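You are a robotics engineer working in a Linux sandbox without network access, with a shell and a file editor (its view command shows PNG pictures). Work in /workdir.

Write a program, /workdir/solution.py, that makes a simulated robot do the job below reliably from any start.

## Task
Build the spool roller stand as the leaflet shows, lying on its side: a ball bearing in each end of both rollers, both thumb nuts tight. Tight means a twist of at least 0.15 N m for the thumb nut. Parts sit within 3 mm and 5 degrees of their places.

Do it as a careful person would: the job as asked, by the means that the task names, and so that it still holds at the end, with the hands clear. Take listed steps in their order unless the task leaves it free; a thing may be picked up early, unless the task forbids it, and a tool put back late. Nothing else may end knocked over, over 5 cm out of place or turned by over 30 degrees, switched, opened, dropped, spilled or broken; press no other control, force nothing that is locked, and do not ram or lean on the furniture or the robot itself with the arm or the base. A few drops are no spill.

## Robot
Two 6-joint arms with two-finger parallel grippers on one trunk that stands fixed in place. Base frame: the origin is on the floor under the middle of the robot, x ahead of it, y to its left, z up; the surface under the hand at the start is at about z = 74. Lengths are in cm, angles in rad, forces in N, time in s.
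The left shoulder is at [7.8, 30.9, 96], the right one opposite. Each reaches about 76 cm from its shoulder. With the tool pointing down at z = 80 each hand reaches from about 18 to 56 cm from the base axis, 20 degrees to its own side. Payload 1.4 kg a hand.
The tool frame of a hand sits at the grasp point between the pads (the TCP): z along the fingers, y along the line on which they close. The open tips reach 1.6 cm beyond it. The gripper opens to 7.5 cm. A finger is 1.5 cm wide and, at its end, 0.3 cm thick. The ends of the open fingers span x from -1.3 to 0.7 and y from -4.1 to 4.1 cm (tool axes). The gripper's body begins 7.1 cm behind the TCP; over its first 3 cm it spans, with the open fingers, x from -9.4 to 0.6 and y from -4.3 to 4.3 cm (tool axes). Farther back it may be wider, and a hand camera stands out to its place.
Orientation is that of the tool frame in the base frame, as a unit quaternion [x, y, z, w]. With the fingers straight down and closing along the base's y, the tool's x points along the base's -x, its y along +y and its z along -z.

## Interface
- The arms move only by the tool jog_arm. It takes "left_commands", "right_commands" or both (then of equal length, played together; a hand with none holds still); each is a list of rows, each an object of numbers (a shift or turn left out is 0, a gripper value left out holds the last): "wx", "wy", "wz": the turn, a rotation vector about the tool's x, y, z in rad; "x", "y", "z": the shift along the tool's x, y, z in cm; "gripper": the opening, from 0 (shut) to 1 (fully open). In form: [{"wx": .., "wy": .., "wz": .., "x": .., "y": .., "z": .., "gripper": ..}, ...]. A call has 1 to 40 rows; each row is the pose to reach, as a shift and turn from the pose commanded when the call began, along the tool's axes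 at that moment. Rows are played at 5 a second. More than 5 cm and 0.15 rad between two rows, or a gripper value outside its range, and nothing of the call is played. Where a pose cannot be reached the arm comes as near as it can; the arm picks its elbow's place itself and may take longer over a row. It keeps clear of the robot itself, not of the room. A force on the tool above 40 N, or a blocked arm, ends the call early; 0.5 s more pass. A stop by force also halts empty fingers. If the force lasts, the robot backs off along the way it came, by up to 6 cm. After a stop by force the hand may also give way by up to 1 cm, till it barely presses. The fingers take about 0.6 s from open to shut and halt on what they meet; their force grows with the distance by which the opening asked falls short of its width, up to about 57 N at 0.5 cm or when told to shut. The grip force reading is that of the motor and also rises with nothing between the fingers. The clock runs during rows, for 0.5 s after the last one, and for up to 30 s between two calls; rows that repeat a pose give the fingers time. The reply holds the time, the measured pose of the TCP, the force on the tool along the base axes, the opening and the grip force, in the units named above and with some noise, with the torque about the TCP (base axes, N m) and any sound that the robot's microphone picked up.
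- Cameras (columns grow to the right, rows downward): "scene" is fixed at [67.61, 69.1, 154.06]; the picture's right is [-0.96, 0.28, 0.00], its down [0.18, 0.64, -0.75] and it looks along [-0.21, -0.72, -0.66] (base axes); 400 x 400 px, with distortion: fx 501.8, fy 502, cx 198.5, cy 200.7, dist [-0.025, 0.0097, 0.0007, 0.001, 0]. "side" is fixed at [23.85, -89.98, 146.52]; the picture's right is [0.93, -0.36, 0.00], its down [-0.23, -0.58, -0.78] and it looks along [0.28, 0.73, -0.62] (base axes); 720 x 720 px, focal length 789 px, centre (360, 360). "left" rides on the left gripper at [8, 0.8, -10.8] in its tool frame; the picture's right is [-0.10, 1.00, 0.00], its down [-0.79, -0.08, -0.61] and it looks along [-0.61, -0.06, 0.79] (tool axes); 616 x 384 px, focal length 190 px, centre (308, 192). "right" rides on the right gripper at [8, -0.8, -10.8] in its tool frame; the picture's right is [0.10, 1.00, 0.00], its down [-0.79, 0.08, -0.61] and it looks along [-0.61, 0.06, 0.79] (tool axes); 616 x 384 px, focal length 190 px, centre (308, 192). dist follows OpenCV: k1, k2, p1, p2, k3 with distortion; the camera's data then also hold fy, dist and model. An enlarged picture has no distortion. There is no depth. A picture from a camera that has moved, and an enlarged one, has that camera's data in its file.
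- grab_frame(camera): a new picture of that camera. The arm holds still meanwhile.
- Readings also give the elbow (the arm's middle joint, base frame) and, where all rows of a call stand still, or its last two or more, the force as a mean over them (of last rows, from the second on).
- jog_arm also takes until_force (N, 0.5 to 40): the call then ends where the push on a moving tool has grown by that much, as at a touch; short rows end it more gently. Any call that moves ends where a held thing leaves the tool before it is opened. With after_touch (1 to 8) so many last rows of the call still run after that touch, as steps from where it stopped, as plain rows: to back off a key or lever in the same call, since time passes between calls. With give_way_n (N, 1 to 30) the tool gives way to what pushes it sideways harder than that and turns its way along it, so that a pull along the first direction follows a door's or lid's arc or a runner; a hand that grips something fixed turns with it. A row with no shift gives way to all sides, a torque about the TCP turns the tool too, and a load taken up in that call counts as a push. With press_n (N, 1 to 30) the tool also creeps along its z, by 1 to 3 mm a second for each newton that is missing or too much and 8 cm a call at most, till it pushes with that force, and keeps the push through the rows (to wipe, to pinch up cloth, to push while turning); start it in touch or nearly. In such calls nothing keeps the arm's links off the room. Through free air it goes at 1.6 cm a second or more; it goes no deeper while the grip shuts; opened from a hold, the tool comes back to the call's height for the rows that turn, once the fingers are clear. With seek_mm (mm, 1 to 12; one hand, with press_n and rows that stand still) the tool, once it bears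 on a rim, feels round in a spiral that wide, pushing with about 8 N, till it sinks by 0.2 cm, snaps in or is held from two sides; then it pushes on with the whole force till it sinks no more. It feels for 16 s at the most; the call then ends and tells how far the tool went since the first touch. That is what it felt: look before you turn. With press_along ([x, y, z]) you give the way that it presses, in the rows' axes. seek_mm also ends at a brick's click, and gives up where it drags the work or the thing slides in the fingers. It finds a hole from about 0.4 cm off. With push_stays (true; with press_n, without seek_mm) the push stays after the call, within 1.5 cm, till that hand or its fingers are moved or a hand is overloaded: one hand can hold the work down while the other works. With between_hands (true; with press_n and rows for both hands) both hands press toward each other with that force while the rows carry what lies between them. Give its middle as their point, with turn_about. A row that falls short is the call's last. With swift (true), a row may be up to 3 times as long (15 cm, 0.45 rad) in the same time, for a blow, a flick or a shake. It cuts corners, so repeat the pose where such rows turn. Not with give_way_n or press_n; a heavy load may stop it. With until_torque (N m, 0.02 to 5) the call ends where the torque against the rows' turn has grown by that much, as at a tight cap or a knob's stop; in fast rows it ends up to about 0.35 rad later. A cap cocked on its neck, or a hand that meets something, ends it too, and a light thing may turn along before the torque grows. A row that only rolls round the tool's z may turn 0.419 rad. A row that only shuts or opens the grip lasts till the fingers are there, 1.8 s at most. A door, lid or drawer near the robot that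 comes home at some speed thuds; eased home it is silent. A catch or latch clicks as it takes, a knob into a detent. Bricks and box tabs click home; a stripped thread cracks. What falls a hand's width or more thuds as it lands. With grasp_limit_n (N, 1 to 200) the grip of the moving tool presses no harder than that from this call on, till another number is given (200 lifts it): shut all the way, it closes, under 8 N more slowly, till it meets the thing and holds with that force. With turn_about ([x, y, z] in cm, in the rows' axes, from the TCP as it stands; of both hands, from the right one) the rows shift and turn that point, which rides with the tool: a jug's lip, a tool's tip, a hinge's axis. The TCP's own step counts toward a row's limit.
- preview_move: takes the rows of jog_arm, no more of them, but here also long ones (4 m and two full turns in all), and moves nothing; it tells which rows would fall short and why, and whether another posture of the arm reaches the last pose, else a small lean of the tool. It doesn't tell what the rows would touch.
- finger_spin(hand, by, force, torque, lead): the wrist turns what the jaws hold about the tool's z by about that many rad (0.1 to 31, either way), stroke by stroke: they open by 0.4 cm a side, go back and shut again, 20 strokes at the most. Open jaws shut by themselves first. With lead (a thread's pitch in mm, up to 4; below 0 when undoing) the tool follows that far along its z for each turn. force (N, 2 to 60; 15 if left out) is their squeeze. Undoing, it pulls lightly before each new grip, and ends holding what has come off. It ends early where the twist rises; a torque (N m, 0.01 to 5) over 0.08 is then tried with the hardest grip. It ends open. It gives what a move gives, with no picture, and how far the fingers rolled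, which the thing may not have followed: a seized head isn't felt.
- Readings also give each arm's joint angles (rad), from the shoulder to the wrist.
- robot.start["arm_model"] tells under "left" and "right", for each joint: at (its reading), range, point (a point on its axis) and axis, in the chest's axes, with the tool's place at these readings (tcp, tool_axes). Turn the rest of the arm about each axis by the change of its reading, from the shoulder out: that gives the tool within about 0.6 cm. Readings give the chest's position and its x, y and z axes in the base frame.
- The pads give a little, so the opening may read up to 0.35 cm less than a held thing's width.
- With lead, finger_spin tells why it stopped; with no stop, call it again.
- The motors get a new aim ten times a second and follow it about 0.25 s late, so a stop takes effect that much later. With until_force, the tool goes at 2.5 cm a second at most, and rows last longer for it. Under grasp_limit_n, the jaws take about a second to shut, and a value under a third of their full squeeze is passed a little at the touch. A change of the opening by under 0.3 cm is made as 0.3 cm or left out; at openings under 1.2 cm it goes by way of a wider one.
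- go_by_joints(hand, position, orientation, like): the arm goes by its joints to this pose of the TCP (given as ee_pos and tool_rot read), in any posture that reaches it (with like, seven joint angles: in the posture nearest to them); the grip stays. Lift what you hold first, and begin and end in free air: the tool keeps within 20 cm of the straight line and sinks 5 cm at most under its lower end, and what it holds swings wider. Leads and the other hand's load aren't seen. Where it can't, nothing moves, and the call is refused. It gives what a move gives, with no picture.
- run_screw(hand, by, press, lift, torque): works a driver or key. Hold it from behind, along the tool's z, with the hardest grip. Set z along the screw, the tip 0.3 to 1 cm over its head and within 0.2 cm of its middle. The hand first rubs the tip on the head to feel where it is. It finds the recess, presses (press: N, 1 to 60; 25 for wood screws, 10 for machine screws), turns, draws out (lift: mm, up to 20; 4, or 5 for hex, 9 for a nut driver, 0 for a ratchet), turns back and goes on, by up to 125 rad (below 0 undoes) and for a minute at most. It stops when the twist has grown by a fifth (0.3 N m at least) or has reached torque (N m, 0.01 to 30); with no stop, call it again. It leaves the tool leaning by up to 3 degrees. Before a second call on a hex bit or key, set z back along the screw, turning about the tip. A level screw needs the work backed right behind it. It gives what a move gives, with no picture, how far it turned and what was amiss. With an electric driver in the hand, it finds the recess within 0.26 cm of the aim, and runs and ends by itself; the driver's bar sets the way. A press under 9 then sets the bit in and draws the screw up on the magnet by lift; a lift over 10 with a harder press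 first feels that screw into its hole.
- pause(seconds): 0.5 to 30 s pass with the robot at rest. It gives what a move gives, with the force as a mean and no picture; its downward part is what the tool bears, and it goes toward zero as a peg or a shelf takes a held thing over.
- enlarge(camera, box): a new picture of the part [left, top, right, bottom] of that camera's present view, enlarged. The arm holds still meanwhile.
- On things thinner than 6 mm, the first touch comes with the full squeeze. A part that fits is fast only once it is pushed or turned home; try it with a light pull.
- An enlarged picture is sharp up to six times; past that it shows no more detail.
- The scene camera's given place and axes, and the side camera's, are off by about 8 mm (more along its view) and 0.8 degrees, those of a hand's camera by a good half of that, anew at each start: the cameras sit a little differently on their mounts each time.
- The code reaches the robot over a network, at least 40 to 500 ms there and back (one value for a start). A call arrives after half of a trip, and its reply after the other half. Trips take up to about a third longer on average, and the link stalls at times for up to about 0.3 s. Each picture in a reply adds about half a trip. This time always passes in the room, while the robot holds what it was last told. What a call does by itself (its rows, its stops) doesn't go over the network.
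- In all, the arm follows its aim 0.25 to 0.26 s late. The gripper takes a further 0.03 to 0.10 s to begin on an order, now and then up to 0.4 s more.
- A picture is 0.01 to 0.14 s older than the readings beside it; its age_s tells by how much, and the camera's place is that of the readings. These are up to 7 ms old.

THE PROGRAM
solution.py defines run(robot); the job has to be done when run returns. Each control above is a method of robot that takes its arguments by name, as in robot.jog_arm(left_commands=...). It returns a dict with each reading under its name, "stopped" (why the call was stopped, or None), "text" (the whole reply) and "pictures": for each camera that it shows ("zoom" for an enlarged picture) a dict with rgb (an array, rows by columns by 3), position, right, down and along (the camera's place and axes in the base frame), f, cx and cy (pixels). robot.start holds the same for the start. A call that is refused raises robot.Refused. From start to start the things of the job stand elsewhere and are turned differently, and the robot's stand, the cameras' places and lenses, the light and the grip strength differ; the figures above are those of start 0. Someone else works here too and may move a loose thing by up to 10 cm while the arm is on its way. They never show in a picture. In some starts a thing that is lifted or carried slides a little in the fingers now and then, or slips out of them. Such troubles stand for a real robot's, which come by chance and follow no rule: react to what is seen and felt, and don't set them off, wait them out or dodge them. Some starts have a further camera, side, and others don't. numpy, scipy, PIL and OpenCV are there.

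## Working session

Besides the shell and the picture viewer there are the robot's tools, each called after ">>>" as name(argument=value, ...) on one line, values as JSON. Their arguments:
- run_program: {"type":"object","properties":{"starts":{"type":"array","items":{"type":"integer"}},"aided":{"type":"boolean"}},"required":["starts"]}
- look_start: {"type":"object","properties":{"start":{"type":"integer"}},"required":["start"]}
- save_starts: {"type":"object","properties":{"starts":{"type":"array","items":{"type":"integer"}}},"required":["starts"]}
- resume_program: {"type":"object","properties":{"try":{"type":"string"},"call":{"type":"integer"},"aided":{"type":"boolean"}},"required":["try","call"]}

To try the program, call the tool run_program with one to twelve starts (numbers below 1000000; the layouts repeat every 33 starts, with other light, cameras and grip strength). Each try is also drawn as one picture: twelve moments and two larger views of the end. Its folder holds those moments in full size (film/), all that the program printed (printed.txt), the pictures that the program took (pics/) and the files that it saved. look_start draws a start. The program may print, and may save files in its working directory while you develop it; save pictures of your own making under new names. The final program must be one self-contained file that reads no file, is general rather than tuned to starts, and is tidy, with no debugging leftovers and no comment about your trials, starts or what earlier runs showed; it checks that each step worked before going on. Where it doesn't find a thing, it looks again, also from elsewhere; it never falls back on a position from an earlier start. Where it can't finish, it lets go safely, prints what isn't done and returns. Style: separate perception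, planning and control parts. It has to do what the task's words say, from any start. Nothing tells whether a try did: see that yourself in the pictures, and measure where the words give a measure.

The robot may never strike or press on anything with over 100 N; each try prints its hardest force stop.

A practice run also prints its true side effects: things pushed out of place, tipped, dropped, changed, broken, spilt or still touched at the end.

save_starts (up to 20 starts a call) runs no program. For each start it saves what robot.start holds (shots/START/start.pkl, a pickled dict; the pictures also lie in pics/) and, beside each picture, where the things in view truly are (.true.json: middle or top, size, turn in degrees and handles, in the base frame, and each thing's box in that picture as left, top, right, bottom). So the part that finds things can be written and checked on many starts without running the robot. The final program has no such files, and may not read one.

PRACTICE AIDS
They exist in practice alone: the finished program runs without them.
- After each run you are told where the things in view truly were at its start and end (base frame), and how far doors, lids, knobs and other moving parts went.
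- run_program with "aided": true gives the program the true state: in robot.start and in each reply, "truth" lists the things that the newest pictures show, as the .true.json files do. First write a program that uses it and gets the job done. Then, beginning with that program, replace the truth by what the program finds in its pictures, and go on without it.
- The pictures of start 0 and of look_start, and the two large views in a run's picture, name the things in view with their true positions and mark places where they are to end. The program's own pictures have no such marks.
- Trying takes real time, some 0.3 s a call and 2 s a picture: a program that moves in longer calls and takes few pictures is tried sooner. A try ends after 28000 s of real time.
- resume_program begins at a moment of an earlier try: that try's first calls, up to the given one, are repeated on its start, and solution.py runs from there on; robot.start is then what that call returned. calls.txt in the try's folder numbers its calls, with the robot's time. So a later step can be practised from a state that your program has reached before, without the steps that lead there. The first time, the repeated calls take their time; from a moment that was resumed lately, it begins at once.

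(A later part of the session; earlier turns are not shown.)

```bash
cd /workdir && wc -l src/*.py && cat src/l_job.py && cat src/i_scout.py
```

```text
   114 src/a_base.py
   447 src/b_shapes.py
    91 src/b_zchain.py
   263 src/c_vision.py
   197 src/d_belief.py
   301 src/e_eye.py
   469 src/f_plan.py
   118 src/g_arm.py
   135 src/h_cell.py
   185 src/i_scout.py
   318 src/j_fitter.py
   156 src/k_nuts.py
    75 src/l_job.py
  2869 total


# ======================================================================================
# The job: the steps of the leaflet
# ======================================================================================

class Job:
    TRIES = 10

    def __init__(self, robot):
        self.cell = Cell(robot)
        self.belief = self.cell.belief
        self.scout = Scout(self.cell)
        self.fitter = Fitter(self.cell, self.scout)
        self.spinner = Spinner(self.cell, self.fitter)
        self.mishaps = (Trouble, robot.Refused, ValueError, cv2.error)

    def steps(self):
        yield "finding the parts", self.scout.survey
        yield "setting out the axle plate", self.set_out
        for seat in SEATS:
            yield f"fitting a {seat.shape.name}", functools.partial(self.fitter.fit, seat)
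        for end in ENDS:
            yield "fastening a thumb nut", functools.partial(self.spinner.fasten, end)

    def set_out(self):
        self.scout.restock()
        self.fitter.settle_stand()

    def attempt(self, step):
        """Does a step; after a mishap it takes stock and tries again."""
        for count in range(self.TRIES):
            try:
                if count:
                    self.recover(regrasp=count % 3 == 0)
                return step()
            except self.mishaps:
                if count == self.TRIES - 1:
                    raise

    def recover(self, regrasp):
        self.with_both_hands(self.cell.withdraw, self.cell.park)
        if not self.scout.surveyed:
            return
        if self.belief.stand:
            self.fitter.inspect()
            self.scout.find_stand()
        self.set_out()
        for hand, load in self.belief.loads.items():
            if load and (regrasp or load.way):
                self.fitter.put_aside(hand)

    def with_both_hands(self, *moves):
        """Makes each move with each hand, as far as it goes."""
        for move, hand in itertools.product(moves, HANDS):
            with contextlib.suppress(*self.mishaps):
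                move(hand)

    def clear_hands(self):
        """Puts down whatever the hands still hold, and takes them away from the work."""
        self.with_both_hands(self.cell.withdraw, self.fitter.put_aside, self.cell.park)

    def build(self):
        steps = list(self.steps())
        for index, (_, step) in enumerate(steps):
            try:
                self.attempt(step)
            except self.mishaps as mishap:
                print(f"Stopped because {mishap}. Not done: {', '.join(name for name, _ in steps[index:])}.")
                break
        self.clear_hands()


def run(robot):
    Job(robot).build()


# ======================================================================================
# The job: finding the parts
# ======================================================================================

class Scout:
    """Looks over the bench for parts."""
    VIEWS = (((40, 16, 93), 45, 0), ((46, 40, 93), 55, 5), ((47, 24, 93), -20, 10),      # place, course and tilt
             ((40, 8, 93), -70, 0), ((29, 16, 93), 0, 0))                                # of the left hand

    def __init__(self, cell):
        self.cell, self.belief, self.planner = cell, cell.belief, cell.planner
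        self.votes = collections.Counter()         # how much oftener each thing has been seen than missed
        self.surveyed = False

    def views(self, hand):
        side = SIDES[hand]
        return [pose((x, side * y, z), tool_rotation(side * course * DEG, tilt * DEG))
                for (x, y, z), course, tilt in self.VIEWS]

    def calibrate(self, hand):
        self.cell.park(OTHER[hand])
        for view in self.views(hand):
            self.cell.travel(hand, view)
            if self.cell.eyes[hand].calibrate():
                return
        raise Trouble(f"the {hand} camera does not show the fingers clearly")

    def survey(self):
        """Finds the parts and the bare bench; seeing the parts from many sides also tells the arms' errors."""
        shots = []
        for hand, eye in self.cell.eyes.items():
            self.calibrate(hand)
            for view in self.views(hand):
                picture = self.cell.look_from(hand, view)
                shots.append((eye, picture, self.belief.joints[hand]))
                self.recount(eye, picture)
                for kind in (PLATE, BRACE, ROLLER, NUT, BEARING):
                    self.votes.update(self.discover(eye, picture, kind, kind.rests[0], 0.6 if kind is PLATE else 0.02))
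        self.sort_out()
        pictures = [eye.aim(picture, self.belief.tool(eye.hand, joints)) for eye, picture, joints in shots]
        self.cell.bench.draw(pictures, self.belief.things)
        self.surveyed = True

    def recount(self, eye, picture):
        for thing in sorted(self.belief.things, key=lambda thing: thing.shape.depth_error):
            if norm(thing.place - picture.pose[:3, 3]) < 55 and eye.share_in_view(thing) > 0.8:
                self.votes[thing] += 1 if eye.locate(thing, [picture]) or eye.locate(thing) else -1
                if not self.votes[thing]:
                    self.belief.remove(thing)

    def taken(self, kind, where, but=None):
        """Whether a known part of this kind is at this place."""
        pieces = [piece for thing in self.belief.things if thing is not but for piece in thing.shape.pieces(thing.pose)]
        middles = [apply(other, UP * shape.height / 2) for shape, other in pieces if kind_of(shape) is kind.part]
        return any(norm(middle[:2] - where[:2, 3]) < min(2 * LOOKS[kind].spread, 5.0) for middle in middles)

    def discover(self, eye, picture, kind, rest, rise):
        """Takes those sightings into the belief, one by one, that a close-up bears out."""
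        for where in sightings(eye.aim(picture), colour_masks(picture), kind, rest):
            if self.taken(kind, where):
                continue
            thing = self.belief.add(kind, where, 1.0, 0.15 if LOOKS[kind].long else 2.0, rise)
            if eye.share_in_view(thing) > 0.8 and eye.examine(thing, [picture]).good(kind.evidence - 0.05, 10):
                close_up = eye.snap(apply(where, kind.skin()), 2.0)
                fit = eye.examine(thing, [close_up])
                sure = fit.good(kind.evidence + 0.1) and not (kind is NUT and shows_boss(close_up, fit))
                if sure and not self.taken(kind, fit.pose, thing) and self.belief.correct(eye.hand, thing, fit):
                    yield thing
                    continue
            self.belief.remove(thing)

    def sort_out(self):
        """Tells the plates apart by their height, and keeps the parts that have been seen most often."""
        for plate in self.belief.all(PLATE):
            plate.shape = AXLE_PLATE if plate.place[2] < BENCH + PLATE.rests[0] else SIDE_PLATE
        for shape, count in NEEDED.items():
            for thing in sorted(self.belief.all(shape), key=lambda thing: -self.votes[thing])[count:]:
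                self.belief.remove(thing)
        for plate in self.belief.all(AXLE_PLATE) + self.belief.all(SIDE_PLATE):
            self.settle(plate)

    def settle(self, thing):
        """Puts a thing whose height was open on what it usually rests on, if it is about that high."""
        rest = min(thing.shape.rests, key=lambda rest: abs(BENCH + rest - thing.place[2]))
        if thing.shape is AXLE_PLATE or thing.place[2] < BENCH or abs(BENCH + rest - thing.place[2]) < 0.45:
            self.belief.rest_at(thing, rest)
        if thing.shape is AXLE_PLATE:
            thing.shape = Stand()

    def shots(self, hand, views):
        """A wide picture from each of these poses that the hand gets to, with the eye that took it."""
        for view in views:
            with contextlib.suppress(Trouble):
                yield self.cell.eyes[hand], self.cell.look_from(hand, view)

    def around(self, point):
        """Wide pictures of a place from three sides."""
        hand = self.planner.nearer_hand(point)
        return self.shots(hand, [self.planner.vantage(hand, point, swerve * DEG) for swerve in (0, 50, -50)])

    def tour(self, point):
        """Wide pictures of all the bench, first of the half in which this place is."""
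        first = self.planner.nearer_hand(point)
        for hand in (first, OTHER[first]):
            yield from self.shots(hand, self.views(hand))

    def restock(self):
        for shape in NEEDED:
            if self.belief.lacking(shape) > 0:
                self.search(shape)

    def search(self, shape):
        """Looks for a part, upright or fallen, beginning where it was seen last."""
        near = np.r_[self.belief.last_seen[shape][:2], BENCH]
        odd, seen_through = [], []
        for shots, patience in ((self.around(near), 3), (self.tour(near), 12)):
            for eye, picture in shots:
                self.cell.review(eye.hand, picture, near)
                if self.spot(eye, picture, shape):
                    return
                odd += filter(self.cell.bench.holds, patches(eye.aim(picture), shape, eye.blockers()))
            for point in sorted(odd, key=lambda point: norm(point - near)):
                if len(seen_through) < patience and all(norm(point - other) > 3 for other in seen_through):
                    seen_through.append(point)
                    if self.make_out(shape, point):
                        return
        raise Trouble(f"a {shape.name} is nowhere to be seen")

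    def spot(self, eye, picture, shape):
        """Takes in the parts of this shape that stand or lie level in a wide picture; tells whether all are known now."""
        for way in (way for way in LOOKS if way.part is kind_of(shape)):
            for thing in self.discover(eye, picture, way, np.mean((shape if way is PLATE else way).rests), 0.6):
                if way is PLATE:
                    low = thing.place[2] < BENCH + PLATE.rests[0]
                    thing.shape = AXLE_PLATE if low and not self.belief.stand else SIDE_PLATE
                self.settle(thing)
                if self.belief.lacking(shape) <= 0:
                    return True
        return False

    def make_out(self, shape, point):
        """Takes in a part that lies or leans in any way at this point, if close-ups from several sides agree on it."""
        shots = []
        for eye, _ in self.around(point):
            shots.append((eye.snap(point[None], 1.5 * shape.extent + 0.5), eye.blockers()))
        found = likeliest_way(shape, shots, point)
        if found and not self.taken(kind_of(shape), found[1]):
            way, where = found
            level = lean(where) < 8 * DEG
            thing = self.belief.add(way, upright(where) if level else where, 0.3, 0.05, 0.3, 0.002 if level else 0.05)
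            self.cell.finds(eye.hand, thing)
            if level:
                self.settle(thing)
        return self.belief.lacking(shape) <= 0

    def find_stand(self):
        """Makes sure where the stand is, and looks for it if it has gone."""
        stand = self.belief.stand
        for eye, picture in itertools.chain(self.around(stand.place + 6 * UP), self.tour(stand.place)):
            before = stand.pose
            self.belief.loosen(stand, 0.3, 0.03)
            if eye.share_in_view(stand) > 0.25 and eye.locate(stand):
                return
            for where in stand_sightings(eye.aim(picture), stand.shape):
                if not self.taken(PLATE, where, stand) and self.is_stand(eye, where, heading(before)):
                    return
            self.belief.put(stand, before, 1.0, 0.1)
        raise Trouble("the stand is nowhere to be seen")

    def is_stand(self, eye, where, last_heading):
        """Tries the stand both ways round at a sighting; in doubt it has been turned the shorter way."""
        stand = self.belief.stand
        picture = eye.snap(apply(where, stand.shape.skin()), 2.5)
        trials = []
        for guess in equivalents(stand.shape, where):
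            self.belief.put(stand, guess, 1.0, 0.15)
            fit = eye.examine(stand, [picture])
            if fit.good(0.7):
                trials.append((fit.matched.mean() + 0.01 * np.cos(heading(guess) - last_heading), fit.pose))
        if trials:
            self.belief.put(stand, max(trials, key=lambda trial: trial[0])[1], 0.4, 0.03, 0.3)
            self.belief.rest_at(stand, 0.0)
        return bool(trials) and eye.locate(stand, [picture])
```

```bash
cd /workdir && cat src/b_shapes.py && cat src/d_belief.py
```

```text
# ======================================================================================
# Geometry: the shapes of the parts, each with its origin in the middle of its underside
# ======================================================================================

TOP, BOTTOM = (0, 90), (0, -90)


@dataclass
class Edges:
    """Points on edges, with the way the edge runs and the way a colour channel rises across it."""
    points: np.ndarray
    tangents: np.ndarray
    rising: np.ndarray
    channels: np.ndarray
    weights: np.ndarray
    play: np.ndarray              # how far the edge may show out of place, being soft or on a loose part

    @staticmethod
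    def of(points, tangents, rising, channel, weight=1.0):
        count = len(points)
        return Edges(points, np.broadcast_to(tangents, (count, 3)), np.broadcast_to(rising, (count, 3)),
                     np.full(count, CHANNEL_INDEX[channel]), np.full(count, float(weight)), np.zeros(count))

    @staticmethod
    def join(pieces):
        return Edges(*(np.concatenate([getattr(p, name) for p in pieces]) for name in Edges.__annotations__))

    def subset(self, keep):
        return Edges(*(getattr(self, name)[keep] for name in Edges.__annotations__))

    def loosened(self, play, weight=1.0):
        return replace(self, weights=self.weights * weight, play=self.play + play)

    def moved(self, where):
        turn = where[:3, :3].T
        return replace(self, points=apply(where, self.points), tangents=self.tangents @ turn, rising=self.rising @ turn)


@dataclass
class Block:
    """A convex solid: the planes of its faces, and points spread over its skin."""
    normals: np.ndarray
    offsets: np.ndarray
    skin: np.ndarray

    @staticmethod
    def box(low, high):
        grid = np.array(list(itertools.product(*(spaced(a, b) for a, b in zip(low, high)))))
        skin = grid[np.any(np.isclose(grid, low) | np.isclose(grid, high), axis=1)]
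        return Block(np.vstack([np.eye(3), -np.eye(3)]), np.r_[high, -np.asarray(low, float)], skin)

    @staticmethod
    def column(radius, bottom, top, centre=(0, 0), sides=16):
        normals = radial(np.arange(sides) * 2 * np.pi / sides)
        offsets = normals[:, :2] @ centre + radius * np.cos(np.pi / sides)
        skin = np.vstack([circle(radius, z, centre, int(6 + 8 * radius))[0] for z in spaced(bottom, top)])
        return Block(np.vstack([normals, UP, -UP]), np.r_[offsets, top, -bottom], skin)

    @staticmethod
    def hull(corners):
        planes = np.unique(ConvexHull(corners).equations.round(6), axis=0)
        return Block(planes[:, :3], -planes[:, 3], np.array(corners, float))

    def grown(self, margin):
        return Block(self.normals, self.offsets + margin, self.skin)

    def moved(self, where):
        normals = self.normals @ where[:3, :3].T
        return Block(normals, self.offsets + normals @ where[:3, 3], apply(where, self.skin))

    def distance(self, points):
        """A lower bound of each point's distance, below zero inside."""
        return (points @ self.normals.T - self.offsets).max(-1)

    def blocks(self, eye, points):
        """Whether the solid lies between the eye and each point."""
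        room = self.offsets - 0.015 - self.normals @ eye
        rate = (points - eye) @ self.normals.T
        share = room / np.where(np.abs(rate) < 1e-9, 1e-9, rate)
        enter = np.where(rate < 0, share, 0).max(-1)
        leave = np.where(rate >= 0, share, 1).min(-1)
        return enter < leave


def spaced(low, high, spacing=0.7):
    return np.linspace(low, high, 1 + int(np.ceil((high - low) / spacing)))


def radial(angles):
    return np.stack([np.cos(angles), np.sin(angles), np.zeros_like(angles)], -1)


def circle(radius, height, centre=(0, 0), count=48):
    """A level circle as its points and their outward directions."""
    outward = radial((np.arange(count) + 0.5) * 2 * np.pi / count)
    return outward * radius + [centre[0], centre[1], height], outward


def rectangle(half_x, half_y, height, corner=0.1, spacing=0.25):
    """The straight sides of a level rectangle as their points and outward directions."""
    points, outward = [], []
    for axis, sign in itertools.product((0, 1), (-1, 1)):
        half = (half_x, half_y)
        reach = half[1 - axis] - corner
        side = np.full((max(3, int(2 * reach / spacing)), 3), float(height))
        side[:, axis], side[:, 1 - axis] = sign * half[axis], np.linspace(-reach, reach, len(side))
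        points.append(side)
        outward.append(np.tile(sign * np.eye(3)[axis], (len(side), 1)))
    return np.vstack(points), np.vstack(outward)


def facing(eye, points, normals):
    return np.einsum("ni,ni->n", unit(eye - points), np.broadcast_to(normals, points.shape))


def marking(eye, outline, channel, inward=True, weight=1.0, face=UP):
    """An outline on a level face, across which the channel rises inward or outward."""
    points, outward = outline
    edges = Edges.of(points, np.cross(UP, outward), -outward if inward else outward, channel, weight)
    return edges.subset(facing(eye, points, face) > 0.1)


def rim(eye, outline, slopes, channel, sign=1, weight=1.0):
    """Those parts of a rim that stand out against what lies behind.

    slopes tells how many degrees the normals of the rim's two faces point above the level.
    """
    points, outward = outline
    first, second = (outward * np.cos(s * DEG) + UP * np.sin(s * DEG) for s in slopes)
    edges = Edges.of(points, np.cross(UP, outward), -sign * unit(first + second), channel, weight)
    return edges.subset(facing(eye, points, first) * facing(eye, points, second) < 0)


def flanks(eye, radius, bottom, top, channel, centre=(0, 0), sign=1, weight=1.0, spacing=0.2):
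    """The two lines along which an upright cylinder ends for the eye."""
    away = eye[:2] - centre
    bearing, spread = np.arctan2(away[1], away[0]), np.arccos(min(1.0, radius / max(norm(away), 1e-6)))
    heights = np.linspace(bottom, top, max(3, int((top - bottom) / spacing)))
    outward = np.repeat(radial(np.array([bearing - spread, bearing + spread])), len(heights), axis=0)
    points = outward * radius + [centre[0], centre[1], 0] + np.tile(heights, 2)[:, None] * UP
    return Edges.of(points, UP, -sign * outward, channel, weight).subset(np.full(len(points), spread > 0.5))


def box_outline(eye, low, high, channel, skip=None, spacing=0.15):
    """The silhouette of a box, without the edges of the face whose normal is skip."""
    pieces = []
    for axis, signs in itertools.product(range(3), itertools.product((-1, 1), repeat=2)):
        others = [k for k in range(3) if k != axis]
        normals = [sign * np.eye(3)[k] for k, sign in zip(others, signs)]
        if skip is not None and any(n @ skip > 0.5 for n in normals):
            continue
        points = np.zeros((max(2, int((high[axis] - low[axis]) / spacing)), 3))
        points[:, axis] = np.linspace(low[axis] + 0.12, high[axis] - 0.12, len(points))
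        for k, sign in zip(others, signs):
            points[:, k] = high[k] if sign > 0 else low[k]
        edges = Edges.of(points, np.eye(3)[axis], -normals[0] - normals[1], channel)
        pieces.append(edges.subset(facing(eye, points, normals[0]) * facing(eye, points, normals[1]) < 0))
    return Edges.join(pieces)


class Shape:
    """What all parts have: solids, the edges that an eye sees, and the turns that leave them the same."""
    name: str
    height: float
    solids: list
    rests = (0.0,)                # heights above the bench at which it may be found
    symmetry = np.pi              # the smallest turn that changes nothing; 0 for a round part
    play = 0.08                   # how far it may be out of place on the stand
    fit_error = (0.015, 0.002)    # how well its edges can give its place and its attitude
    depth_error = 0.002           # and its distance from the eye, as a share of it
    evidence = 0.6                # the share of its edges that has to show where it is expected
    inner = np.eye(4)             # the part's pose in these axes

    @property
    def part(self):
        return self

    @property
    def settled(self):
        """How it comes to rest when it is let go like this."""
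        return self

    @property
    def extent(self):
        """How far it reaches from its middle."""
        return float(np.linalg.norm(self.skin() - UP * self.height / 2, axis=1).max())

    def edges(self, eye):
        raise NotImplementedError

    def pieces(self, where):
        """The parts that it consists of, each with its pose."""
        return [(self.part, where @ self.inner)]

    def skin(self):
        return np.vstack([solid.skin for solid in self.solids])

    def solids_at(self, where, margin=0.0):
        return [solid.grown(margin).moved(where) for solid in self.solids]

    def against_background(self, eye, edges, solids):
        behind = edges.points + unit(edges.points - eye) * 30
        covered = np.zeros(len(behind), bool)
        for solid in solids:
            covered |= solid.blocks(eye, behind)
        return edges.subset(~covered)


class Plate(Shape):
    """What the two plates have in common."""
    name, height, rests = "plate", 0.8, (0.6,)
    length, width, thickness = 15.0, 5.0, 0.8
    slot = (3.07, 0.87)
    pitch = 5.2                   # from the middle to each axle
    axles = ((-pitch, 0.0), (pitch, 0.0))
    solids = [Block.box((-7.5, -2.5, 0), (7.5, 2.5, 0.8))]

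    def slab_edges(self, eye):
        top, bottom = (rectangle(self.length / 2, self.width / 2, z, 0.6) for z in (self.thickness, 0))
        slot = rectangle(self.slot[0] / 2, self.slot[1] / 2, self.thickness, 0.12, 0.15)
        return [rim(eye, top, TOP, "orange"), rim(eye, bottom, BOTTOM, "orange", weight=0.6),
                marking(eye, slot, "bright", inward=False)]

    def edges(self, eye):
        return Edges.join(self.slab_edges(eye))


class SidePlate(Plate):
    name, rests, play = "side plate", (1.2, 0.0), 0.04
    hole_radius, seat = 0.436, 8.5

    def edges(self, eye):
        holes = [marking(eye, circle(self.hole_radius, self.height, c, 16), "bright", False) for c in self.axles]
        return Edges.join(self.slab_edges(eye) + holes)


class AxlePlate(Plate):
    name, height, rests = "axle plate", 10.15, (0.0,)
    thread, radius, chamfer, flat = 8.6, 0.4, 0.13, 0.305
    solids = Plate.solids + [Block.column(0.38, 0.8, 10.0, c) for c in Plate.axles]

    def tip_edges(self, eye, among_greys=False):
        """The axles' tips, which may be lighter or darker than a grey background."""
        channel, shoulder = "any" if among_greys else "steel", self.height - self.chamfer
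        pieces = []
        for centre in self.axles:
            top = circle(self.flat if among_greys else self.radius - self.chamfer, self.height, centre, 24)
            pieces += [flanks(eye, self.radius, self.thread + 0.3, shoulder - 0.05, channel, centre, spacing=0.12),
                       rim(eye, circle(self.radius, shoulder, centre, 32), (0, 45), channel),
                       marking(eye, top, channel) if among_greys else rim(eye, top, (45, 90), channel)]
        return pieces

    def edges(self, eye):
        return Edges.join(self.slab_edges(eye) + self.tip_edges(eye))


class Bearing(Shape):
    name, height, rests, symmetry, play = "bearing", 0.7, (1.6, 0.0), 0, 0.03
    fit_error, depth_error = (0.03, 0.015), 0.012
    radius = 1.1
    seal = (0.617, 0.933)
    solids = [Block.column(1.1, 0, 0.7)]

    def edges(self, eye):
        height, face = (self.height, UP) if eye[2] > 0 else (0, -UP)
        return Edges.join([marking(eye, circle(self.seal[1], height), "red", face=face),
                           marking(eye, circle(self.seal[0], height, count=32), "red", inward=False, face=face)])


class Roller(Shape):
    name, height, symmetry = "roller", 7.4, 0
    fit_error, depth_error, evidence = (0.03, 0.004), 0.005, 0.48
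    radius, flange_radius, flange, mouth = 1.5, 1.9, 0.3, 1.2
    solids = [Block.column(1.5, 0, 7.4), Block.column(1.9, 0, 0.3), Block.column(1.9, 7.1, 7.4)]

    def edges(self, eye):
        pieces = [flanks(eye, self.radius, self.flange + 0.2, self.height - self.flange - 0.2, "pale").loosened(0.03),
                  marking(eye, circle(self.mouth, self.height, count=40), "bright", inward=False).loosened(0.07)]
        for bottom in (0, self.height - self.flange):
            for z, face in ((bottom, BOTTOM), (bottom + self.flange, TOP)):
                edges = rim(eye, circle(self.flange_radius, z, count=64), face, "pale")
                pieces.append(self.against_background(eye, edges, self.solids[:1]))
        return Edges.join(pieces)


class Brace(Shape):
    name, height, rests = "cross brace", 9.1, (0.5,)
    fit_error, depth_error = (0.03, 0.006), 0.005
    width, thickness = 4.2, 0.8
    tab_width, tab = 3.0, 0.7
    solids = [Block.box((-2.1, -0.4, 0.7), (2.1, 0.4, 8.4)), Block.box((-1.5, -0.4, 0.1), (1.5, 0.4, 9.0))]

    def edges(self, eye):
        x, y, tab_x = self.width / 2, self.thickness / 2, self.tab_width / 2
        edges = Edges.join([box_outline(eye, (-x, -y, self.tab), (x, y, self.height - self.tab), "blue"),
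                            box_outline(eye, (-tab_x, -y, self.height - self.tab), (tab_x, y, self.height - 0.08),
                                        "blue", skip=-UP)])
        return self.against_background(eye, edges, [solid.grown(-0.05) for solid in self.solids])


class Nut(Shape):
    name, height, symmetry = "thumb nut", 1.4, 0
    fit_error, depth_error = (0.04, 0.02), 0.01
    radius, boss, boss_radius, bore = 1.4, 0.4, 0.75, 0.43
    start, seat, lead = 10.05, 9.3, 0.125      # heights on the stand at which its thread takes and ends
    solids = [Block.column(1.4, 0.4, 1.4), Block.column(0.7, 0, 0.4)]

    def edges(self, eye):
        return Edges.join([rim(eye, circle(self.radius, self.height, count=64), TOP, "dark"),
                           rim(eye, circle(self.radius, self.boss, count=64), BOTTOM, "dark"),
                           flanks(eye, self.radius + 0.03, self.boss + 0.1, self.height - 0.1, "dark", weight=0.5),
                           marking(eye, circle(self.bore, self.height, count=16), "dark"),
                           marking(eye, circle(self.boss_radius, 0, count=32), "bright", face=-UP)])


def tipped(tip, spin=90):
    """The rotation that spins a part about its axis and tips it over toward +x, each by some degrees."""
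    return rot([0, tip * DEG, 0]) @ rot_z(spin * DEG)


class Fallen(Shape):
    """A part that lies on the bench in another way than upright."""

    def __init__(self, part, rotation, symmetry, then=None):
        self.upright, self.name, self.symmetry = part, part.name, symmetry
        self.then = then or part      # how it is to be put down next
        self.fit_error, self.depth_error, self.evidence = part.fit_error, part.depth_error, part.evidence
        corners = part.skin() @ rotation.T
        low, high = corners.min(0), corners.max(0)
        self.inner = pose(-np.r_[(low + high)[:2] / 2, low[2]], rotation)
        self.height, self.solids = high[2] - low[2], part.solids_at(self.inner)

    @property
    def part(self):
        return self.upright

    def edges(self, eye):
        return self.part.edges(apply(inv(self.inner), eye)).moved(self.inner)


class Tipping(Fallen):
    """A part that the hand cannot turn as far as it should before letting go: it falls the rest of the way."""

    def __init__(self, rotation, into):
        super().__init__(into.part, rotation, 2 * np.pi, into)

    @property
    def settled(self):
        return self.then


PLATE, SIDE_PLATE, AXLE_PLATE = Plate(), SidePlate(), AxlePlate()
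BEARING, ROLLER, BRACE, NUT = Bearing(), Roller(), Brace(), Nut()
LYING_ROLLER, LYING_BRACE = Fallen(ROLLER, tipped(90), np.pi), Fallen(BRACE, tipped(90), np.pi)
EDGEWISE_BRACE = Fallen(BRACE, tipped(90, spin=0), np.pi)
EDGEWISE_BEARING = Fallen(BEARING, tipped(90), np.pi, then=Tipping(tipped(30), BEARING))
EDGEWISE_NUT = Fallen(NUT, tipped(90), 2 * np.pi, then=Tipping(tipped(25), NUT))
FLIPPED_NUT = Fallen(NUT, tipped(180), 0, then=Tipping(tipped(100), EDGEWISE_NUT))
FALLEN = (LYING_ROLLER, LYING_BRACE, EDGEWISE_BRACE, EDGEWISE_BEARING, EDGEWISE_NUT, FLIPPED_NUT)
NEEDED = {AXLE_PLATE: 1, SIDE_PLATE: 1, BRACE: 1, ROLLER: 2, NUT: 2, BEARING: 4}


class Stand(AxlePlate):
    """The axle plate with the parts that are on it so far, each as its shape and its pose on the plate."""

    def __init__(self, parts=()):
        self.parts = list(parts)
        self.solids = AXLE_PLATE.solids + [s for shape, seat in self.parts for s in shape.solids_at(seat)]

    def without(self, shape, seat):
        return Stand(part for part in self.parts if part[0] is not shape or norm(part[1][:3, 3] - seat[:3, 3]) > 2)

    def plus(self, shape, seat):
        return Stand(self.without(shape, seat).parts + [(shape, seat)])

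    def has(self, shape, seat=None):
        if seat is None:
            return any(part is shape for part, _ in self.parts)
        return len(self.without(shape, seat).parts) < len(self.parts)

    def pieces(self, where):
        return [(AXLE_PLATE, where)] + [(shape, where @ seat) for shape, seat in self.parts]

    def edges(self, eye):
        pieces = self.slab_edges(eye) + self.tip_edges(eye, self.has(ROLLER) and not self.has(SIDE_PLATE))
        for part in self.parts:
            shape, seat = part
            edges = shape.edges(apply(inv(seat), eye)).moved(seat)
            if shape in (ROLLER, BRACE):
                edges = edges.subset(edges.channels != CHANNEL_INDEX["bright"])
                behind = [s for other in self.parts if other is not part and other[0] in (ROLLER, BRACE)
                          for s in other[0].solids_at(other[1], 0.15)]
                edges = self.against_background(eye, edges, behind)
            if shape is SIDE_PLATE:
                edges = edges.subset(edges.channels == CHANNEL_INDEX["orange"])
            pieces.append(edges.loosened(shape.play, (0.014 / shape.play) ** 2))
        return Edges.join(pieces)


class FingerOutline(Shape):
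    """The fingers as their own camera sees them, dark against the bench; the origin is the TCP."""
    solids = []
    lines = (((0.51, 0.06, 1.45), (0.56, 0.16, 1.45), (0, 0, 1), 3),          # from, to, way out, points
             ((0.54, 0.35, 1.06), (0.55, 0.77, -1.32), (0, 1, 0), 20),
             ((0.59, 1.01, -1.95), (0.61, 1.73, -3.7), (0, 1, 0), 16),
             ((0.32, 0.0, 1.47), (-0.38, 0.0, 1.47), (0, -1, 0), 6),
             ((-0.96, 0.0, 1.12), (-2.85, 0.0, -1.47), (0, -1, 0), 16))

    def __init__(self, opening):
        self.opening = opening

    def edges(self, eye):
        pieces = []
        for side, (first, last, way_out, count) in itertools.product((-1, 1), self.lines):
            if way_out[1] < 0 and side * eye[1] > self.opening / 2 - 0.3:
                continue
            mirror = np.array([1, side, 1])
            points = (np.linspace(first, last, count) + [0, self.opening / 2, 0]) * mirror
            pieces.append(Edges.of(points, unit(points[-1] - points[0]), way_out * mirror, "bright",
                                   3 if way_out[2] else 1))
        return Edges.join(pieces)


FINGERTIPS = np.array([0.0, 0.0, 1.2])
FINGER_SECTIONS = ((1.6, -0.7, 0.6, 0.3), (-1.5, -3.2, 0.7, 0.8), (-4.7, -8.5, 0.7, 2.2), (-7.1, -9.5, 0.7, 2.8))
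GRIPPER_BODY = Block.box((-9.4, -4.6, -14), (0.7, 4.6, -6.8))
HAND_CAMERA = Block.box((0, -2.8, -14), (10.5, 2.8, -8.8))
WRIST = Block.box((-16, -4.5, -28), (0, 4.5, -13))
ROBOT_BODY = Block.hull(list(itertools.product((-30, 15), (-45, 45), (0, 83.5))))      # the arms keep these balls out of it
HAND_BALLS = np.array([(x, side * y, z) for x, y, z in ((-7.8, 3.4, -5.7), (10.4, 1.5, -10.7), (-1, 3.9, -3.7)) for side in (-1, 1)])
HAND_RADII = np.repeat([4.1, 1.5, 3.9], 2)


def finger_corners(section, side):
    z, back, front, thickness = section
    return [(x, side * y, z) for x in (back, front) for y in (0, thickness)]


FINGERS = {side: [Block.hull(finger_corners(a, side) + finger_corners(b, side))
                  for a, b in itertools.pairwise(FINGER_SECTIONS)] for side in (-1, 1)}


def gripper_solids(opening):
    """The fingers and their body, in the tool's axes."""
    return [solid.moved(pose((0, side * opening / 2, 0))) for side in (-1, 1) for solid in FINGERS[side]] + [GRIPPER_BODY]


# ======================================================================================
# Perception: where the hands and the things truly are
# ======================================================================================

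BENCH = 74.0


@dataclass(eq=False)
class Thing:
    """A part that stands or lies somewhere."""
    shape: Shape
    pose: np.ndarray

    @property
    def place(self):
        return self.pose[:3, 3]


@dataclass
class Load:
    """A part in the fingers, with its pose in the tool's axes."""
    shape: Shape
    pose: np.ndarray
    width: float
    way: Shape = None             # how it has to be put down on the bench before it can be fitted


def carried(lever, axes):
    """Maps a shift and turn at one point, in base axes, to those at a point lever away, in the given axes."""
    return np.block([[axes.T, -axes.T @ skew(lever)], [np.zeros((3, 3)), axes.T]])


class Belief:
    """A Kalman filter over the errors of both arms' readings and the poses of the things on the bench."""

    ARM_DOUBT = np.array([[0.03, 0.03, 0.03, 0.045, 0.045, 0.055],      # the zero of each joint
                          [0.0, 0.02, 0.02, 0.03, 0.03, 0.03],          # how it sags under the hand's weight
                          [0.003, 0.003, 0.003, 0.004, 0.004, 0.004],   # its error in the present posture alone
                          [0.7, 0.7, 0.7, 0.012, 0.014, 0.002],         # shift and turn of the shoulder
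                          [0.15, 0.15, 0.15, 0.008, 0.008, 0.008]])     # and of the fingers on the wrist
    JOINT_NOISE = np.array([0.0015, 0.001, 0.001, 0.0015, 0.0015, 0.0015])
    HAND_WEIGHT_AT, CAMERA_AT = np.array([-4.5, 0.0, -14.0]), np.array([8.0, 0.0, -10.8])

    def __init__(self, start):
        self.chains = {hand: Chain(start, hand) for hand in HANDS}
        self.joints = {hand: chain.home.copy() for hand, chain in self.chains.items()}
        self.errors = {hand: np.zeros_like(self.ARM_DOUBT) for hand in HANDS}
        self.openings = {hand: float(start[hand + "_width"]) for hand in HANDS}
        self.loads = dict.fromkeys(HANDS)
        self.things = []
        self.last_seen = dict.fromkeys(NEEDED, np.array([45.0, 0.0, BENCH]))
        self.slots = {}
        self.covariance = np.zeros((0, 0))
        for hand in HANDS:
            self.open_slot(hand, self.ARM_DOUBT.ravel())

    def open_slot(self, key, deviations):
        size = len(self.covariance)
        self.slots[key] = np.arange(size, size + len(deviations))
        self.covariance = block_diag(self.covariance, doubt_of(deviations))

    # ---- the arms

    def levers(self, tool, motion):
        arm = tool[..., :3, :3] @ self.HAND_WEIGHT_AT
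        return (motion[..., 4, :] * arm[..., :1] - motion[..., 3, :] * arm[..., 1:2] - motion[..., 2, :]) / 40

    def ends(self, hand):
        """The corrections that stand before and behind the arm's chain."""
        shoulder = pose(self.chains[hand].shoulder)
        return stepped(shoulder, self.errors[hand][3]) @ inv(shoulder), stepped(np.eye(4), self.errors[hand][4])

    def bend(self, hand, joints):
        zero, sag, local = self.errors[hand][:3]
        return zero + local + sag * self.levers(*self.chains[hand].motion(joints))

    def tool(self, hand, joints=None):
        """The tool's true pose at these readings of the joints, or at the present ones."""
        joints = self.joints[hand] if joints is None else joints
        before, behind = self.ends(hand)
        return before @ self.chains[hand].forward(joints + self.bend(hand, joints)) @ behind

    def joints_for(self, hand, targets):
        """The readings at which the tool truly has these poses, and the room that they leave to the limits.

        The wrist's stop goes by where the tool truly is, which may be a little farther out than is believed.
        """
        chain, (before, behind) = self.chains[hand], self.ends(hand)
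        bent, reached = chain.inverse(inv(before) @ targets @ inv(behind))
        joints = bent - self.bend(hand, bent - self.bend(hand, bent))
        farther = poses(targets[..., :3, 3] + radial(chain.bearing(targets[..., :3, 3])), targets[..., :3, :3])
        wrist = chain.inverse(farther, bent.reshape(-1, 6), 2)[0][..., 3]
        return joints, np.where(reached, np.minimum(chain.room(joints), chain.WRIST_STOP - wrist), -1.0)

    def arm_moved(self, hand, joints):
        local = self.slots[hand][12:18]
        keep = np.exp(-norm(joints - self.joints[hand]) / 0.6)
        self.joints[hand] = joints
        self.errors[hand][2] *= keep
        self.covariance[local] *= keep
        self.covariance[:, local] *= keep
        self.covariance[local, local] += (1 - keep ** 2) * self.ARM_DOUBT[2] ** 2 + self.JOINT_NOISE ** 2

    def arm_pushed(self, hand):
        """A load bends the arm in ways that its readings do not show."""
        local = self.slots[hand][12:18]
        self.covariance[local, local] += self.ARM_DOUBT[2] ** 2

    # ---- the things

    def add(self, shape, where, shift, turn, rise=0.02, tilt=0.002):
        thing = Thing(shape, where)
        self.things.append(thing)
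        self.open_slot(thing, np.zeros(6))
        self.put(thing, where, shift, turn, rise, tilt)
        return thing

    def put(self, thing, where, shift, turn, rise=0.02, tilt=0.002):
        """Forgets where the thing was, and takes it to be about here."""
        slot = self.slots[thing]
        thing.pose = where
        self.covariance[slot] = self.covariance[:, slot] = 0
        self.covariance[slot, slot] = np.square([shift, shift, rise, tilt, tilt, turn if thing.shape.symmetry else 1e-4])

    def remove(self, thing):
        self.things.remove(thing)
        gone = self.slots.pop(thing)
        self.covariance = np.delete(np.delete(self.covariance, gone, 0), gone, 1)
        self.slots = {key: slot - len(gone) * (slot > gone[0]) for key, slot in self.slots.items()}

    def lose(self, shape, where):
        """Notes where to look first for what has gone from this pose."""
        self.last_seen.update((part, place[:3, 3]) for part, place in shape.pieces(where))

    def loosen(self, thing, shift, turn):
        """The thing may have been moved by about so much."""
        level = self.slots[thing][[0, 1, 5]]
        self.covariance[level, level] += np.square([shift, shift, turn if thing.shape.symmetry else 0])

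    def all(self, shape):
        return [thing for thing in self.things if thing.shape.part is shape]

    def pieces(self):
        """All parts on the bench and on the stand, each with its pose."""
        return [piece for thing in self.things for piece in thing.shape.pieces(thing.pose)]

    def lacking(self, shape):
        """How many parts of this shape are neither on the bench, nor on the stand, nor in a hand."""
        held = [piece for load in self.loads.values() if load for piece in load.shape.pieces(load.pose)]
        return NEEDED[shape] - sum(part is shape for part, _ in self.pieces() + held)

    def holder_of(self, kind):
        return next((hand for hand, load in self.loads.items() if load and isinstance(load.shape, kind)), None)

    @property
    def stand(self):
        return next((thing for thing in self.things if isinstance(thing.shape, AxlePlate)), None)

    def expectation(self, hand, thing):
        """How each unknown moves the thing as this hand's camera sees it, and how far that may be off in all."""
        tool, motion = self.chains[hand].motion(self.joints[hand] + self.bend(hand, self.joints[hand]))
        at_tool = np.hstack([motion, motion * self.levers(tool, motion), motion,
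                             carried(tool[:3, 3] - self.chains[hand].shoulder, np.eye(3)),
                             block_diag(tool[:3, :3], tool[:3, :3])])
        slopes = np.zeros((6, len(self.covariance)))
        slopes[:, self.slots[hand]] = -carried(thing.place - tool[:3, 3], thing.pose[:3, :3]) @ at_tool
        slopes[:, self.slots[thing]] = np.eye(6)
        depth = apply(inv(thing.pose) @ tool, self.CAMERA_AT) * thing.shape.depth_error
        noise = doubt_of(np.repeat(thing.shape.fit_error, 3)) + block_diag(np.outer(depth, depth), np.zeros((3, 3)))
        return slopes, slopes @ self.covariance @ slopes.T + noise

    def correct(self, hand, thing, fit):
        """Takes in a fit that began from the expectation; refuses one that is too unlikely."""
        slopes, doubt = self.expectation(hand, thing)
        step = difference(thing.pose, fit.pose)
        if step @ np.linalg.solve(doubt, step) > 45:
            return False
        self.update(slopes, doubt, step, fit.spread)
        return True

    def rest_at(self, thing, height):
        """The thing is now known to rest this high above the bench."""
        slopes = np.eye(len(self.covariance))[self.slots[thing][2:3]]
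        noise = doubt_of(0.02)
        self.update(slopes, slopes @ self.covariance @ slopes.T + noise, np.array([BENCH + height - thing.place[2]]), 0)

    def update(self, slopes, doubt, step, spread):
        gain = np.linalg.solve(doubt, slopes @ self.covariance).T
        change = gain @ step
        self.covariance -= gain @ (doubt - spread) @ gain.T
        self.covariance = (self.covariance + self.covariance.T) / 2
        for each in HANDS:
            self.errors[each] += change[self.slots[each]].reshape(self.ARM_DOUBT.shape)
        for each in self.things:
            each.pose = stepped(each.pose, change[self.slots[each]])
```

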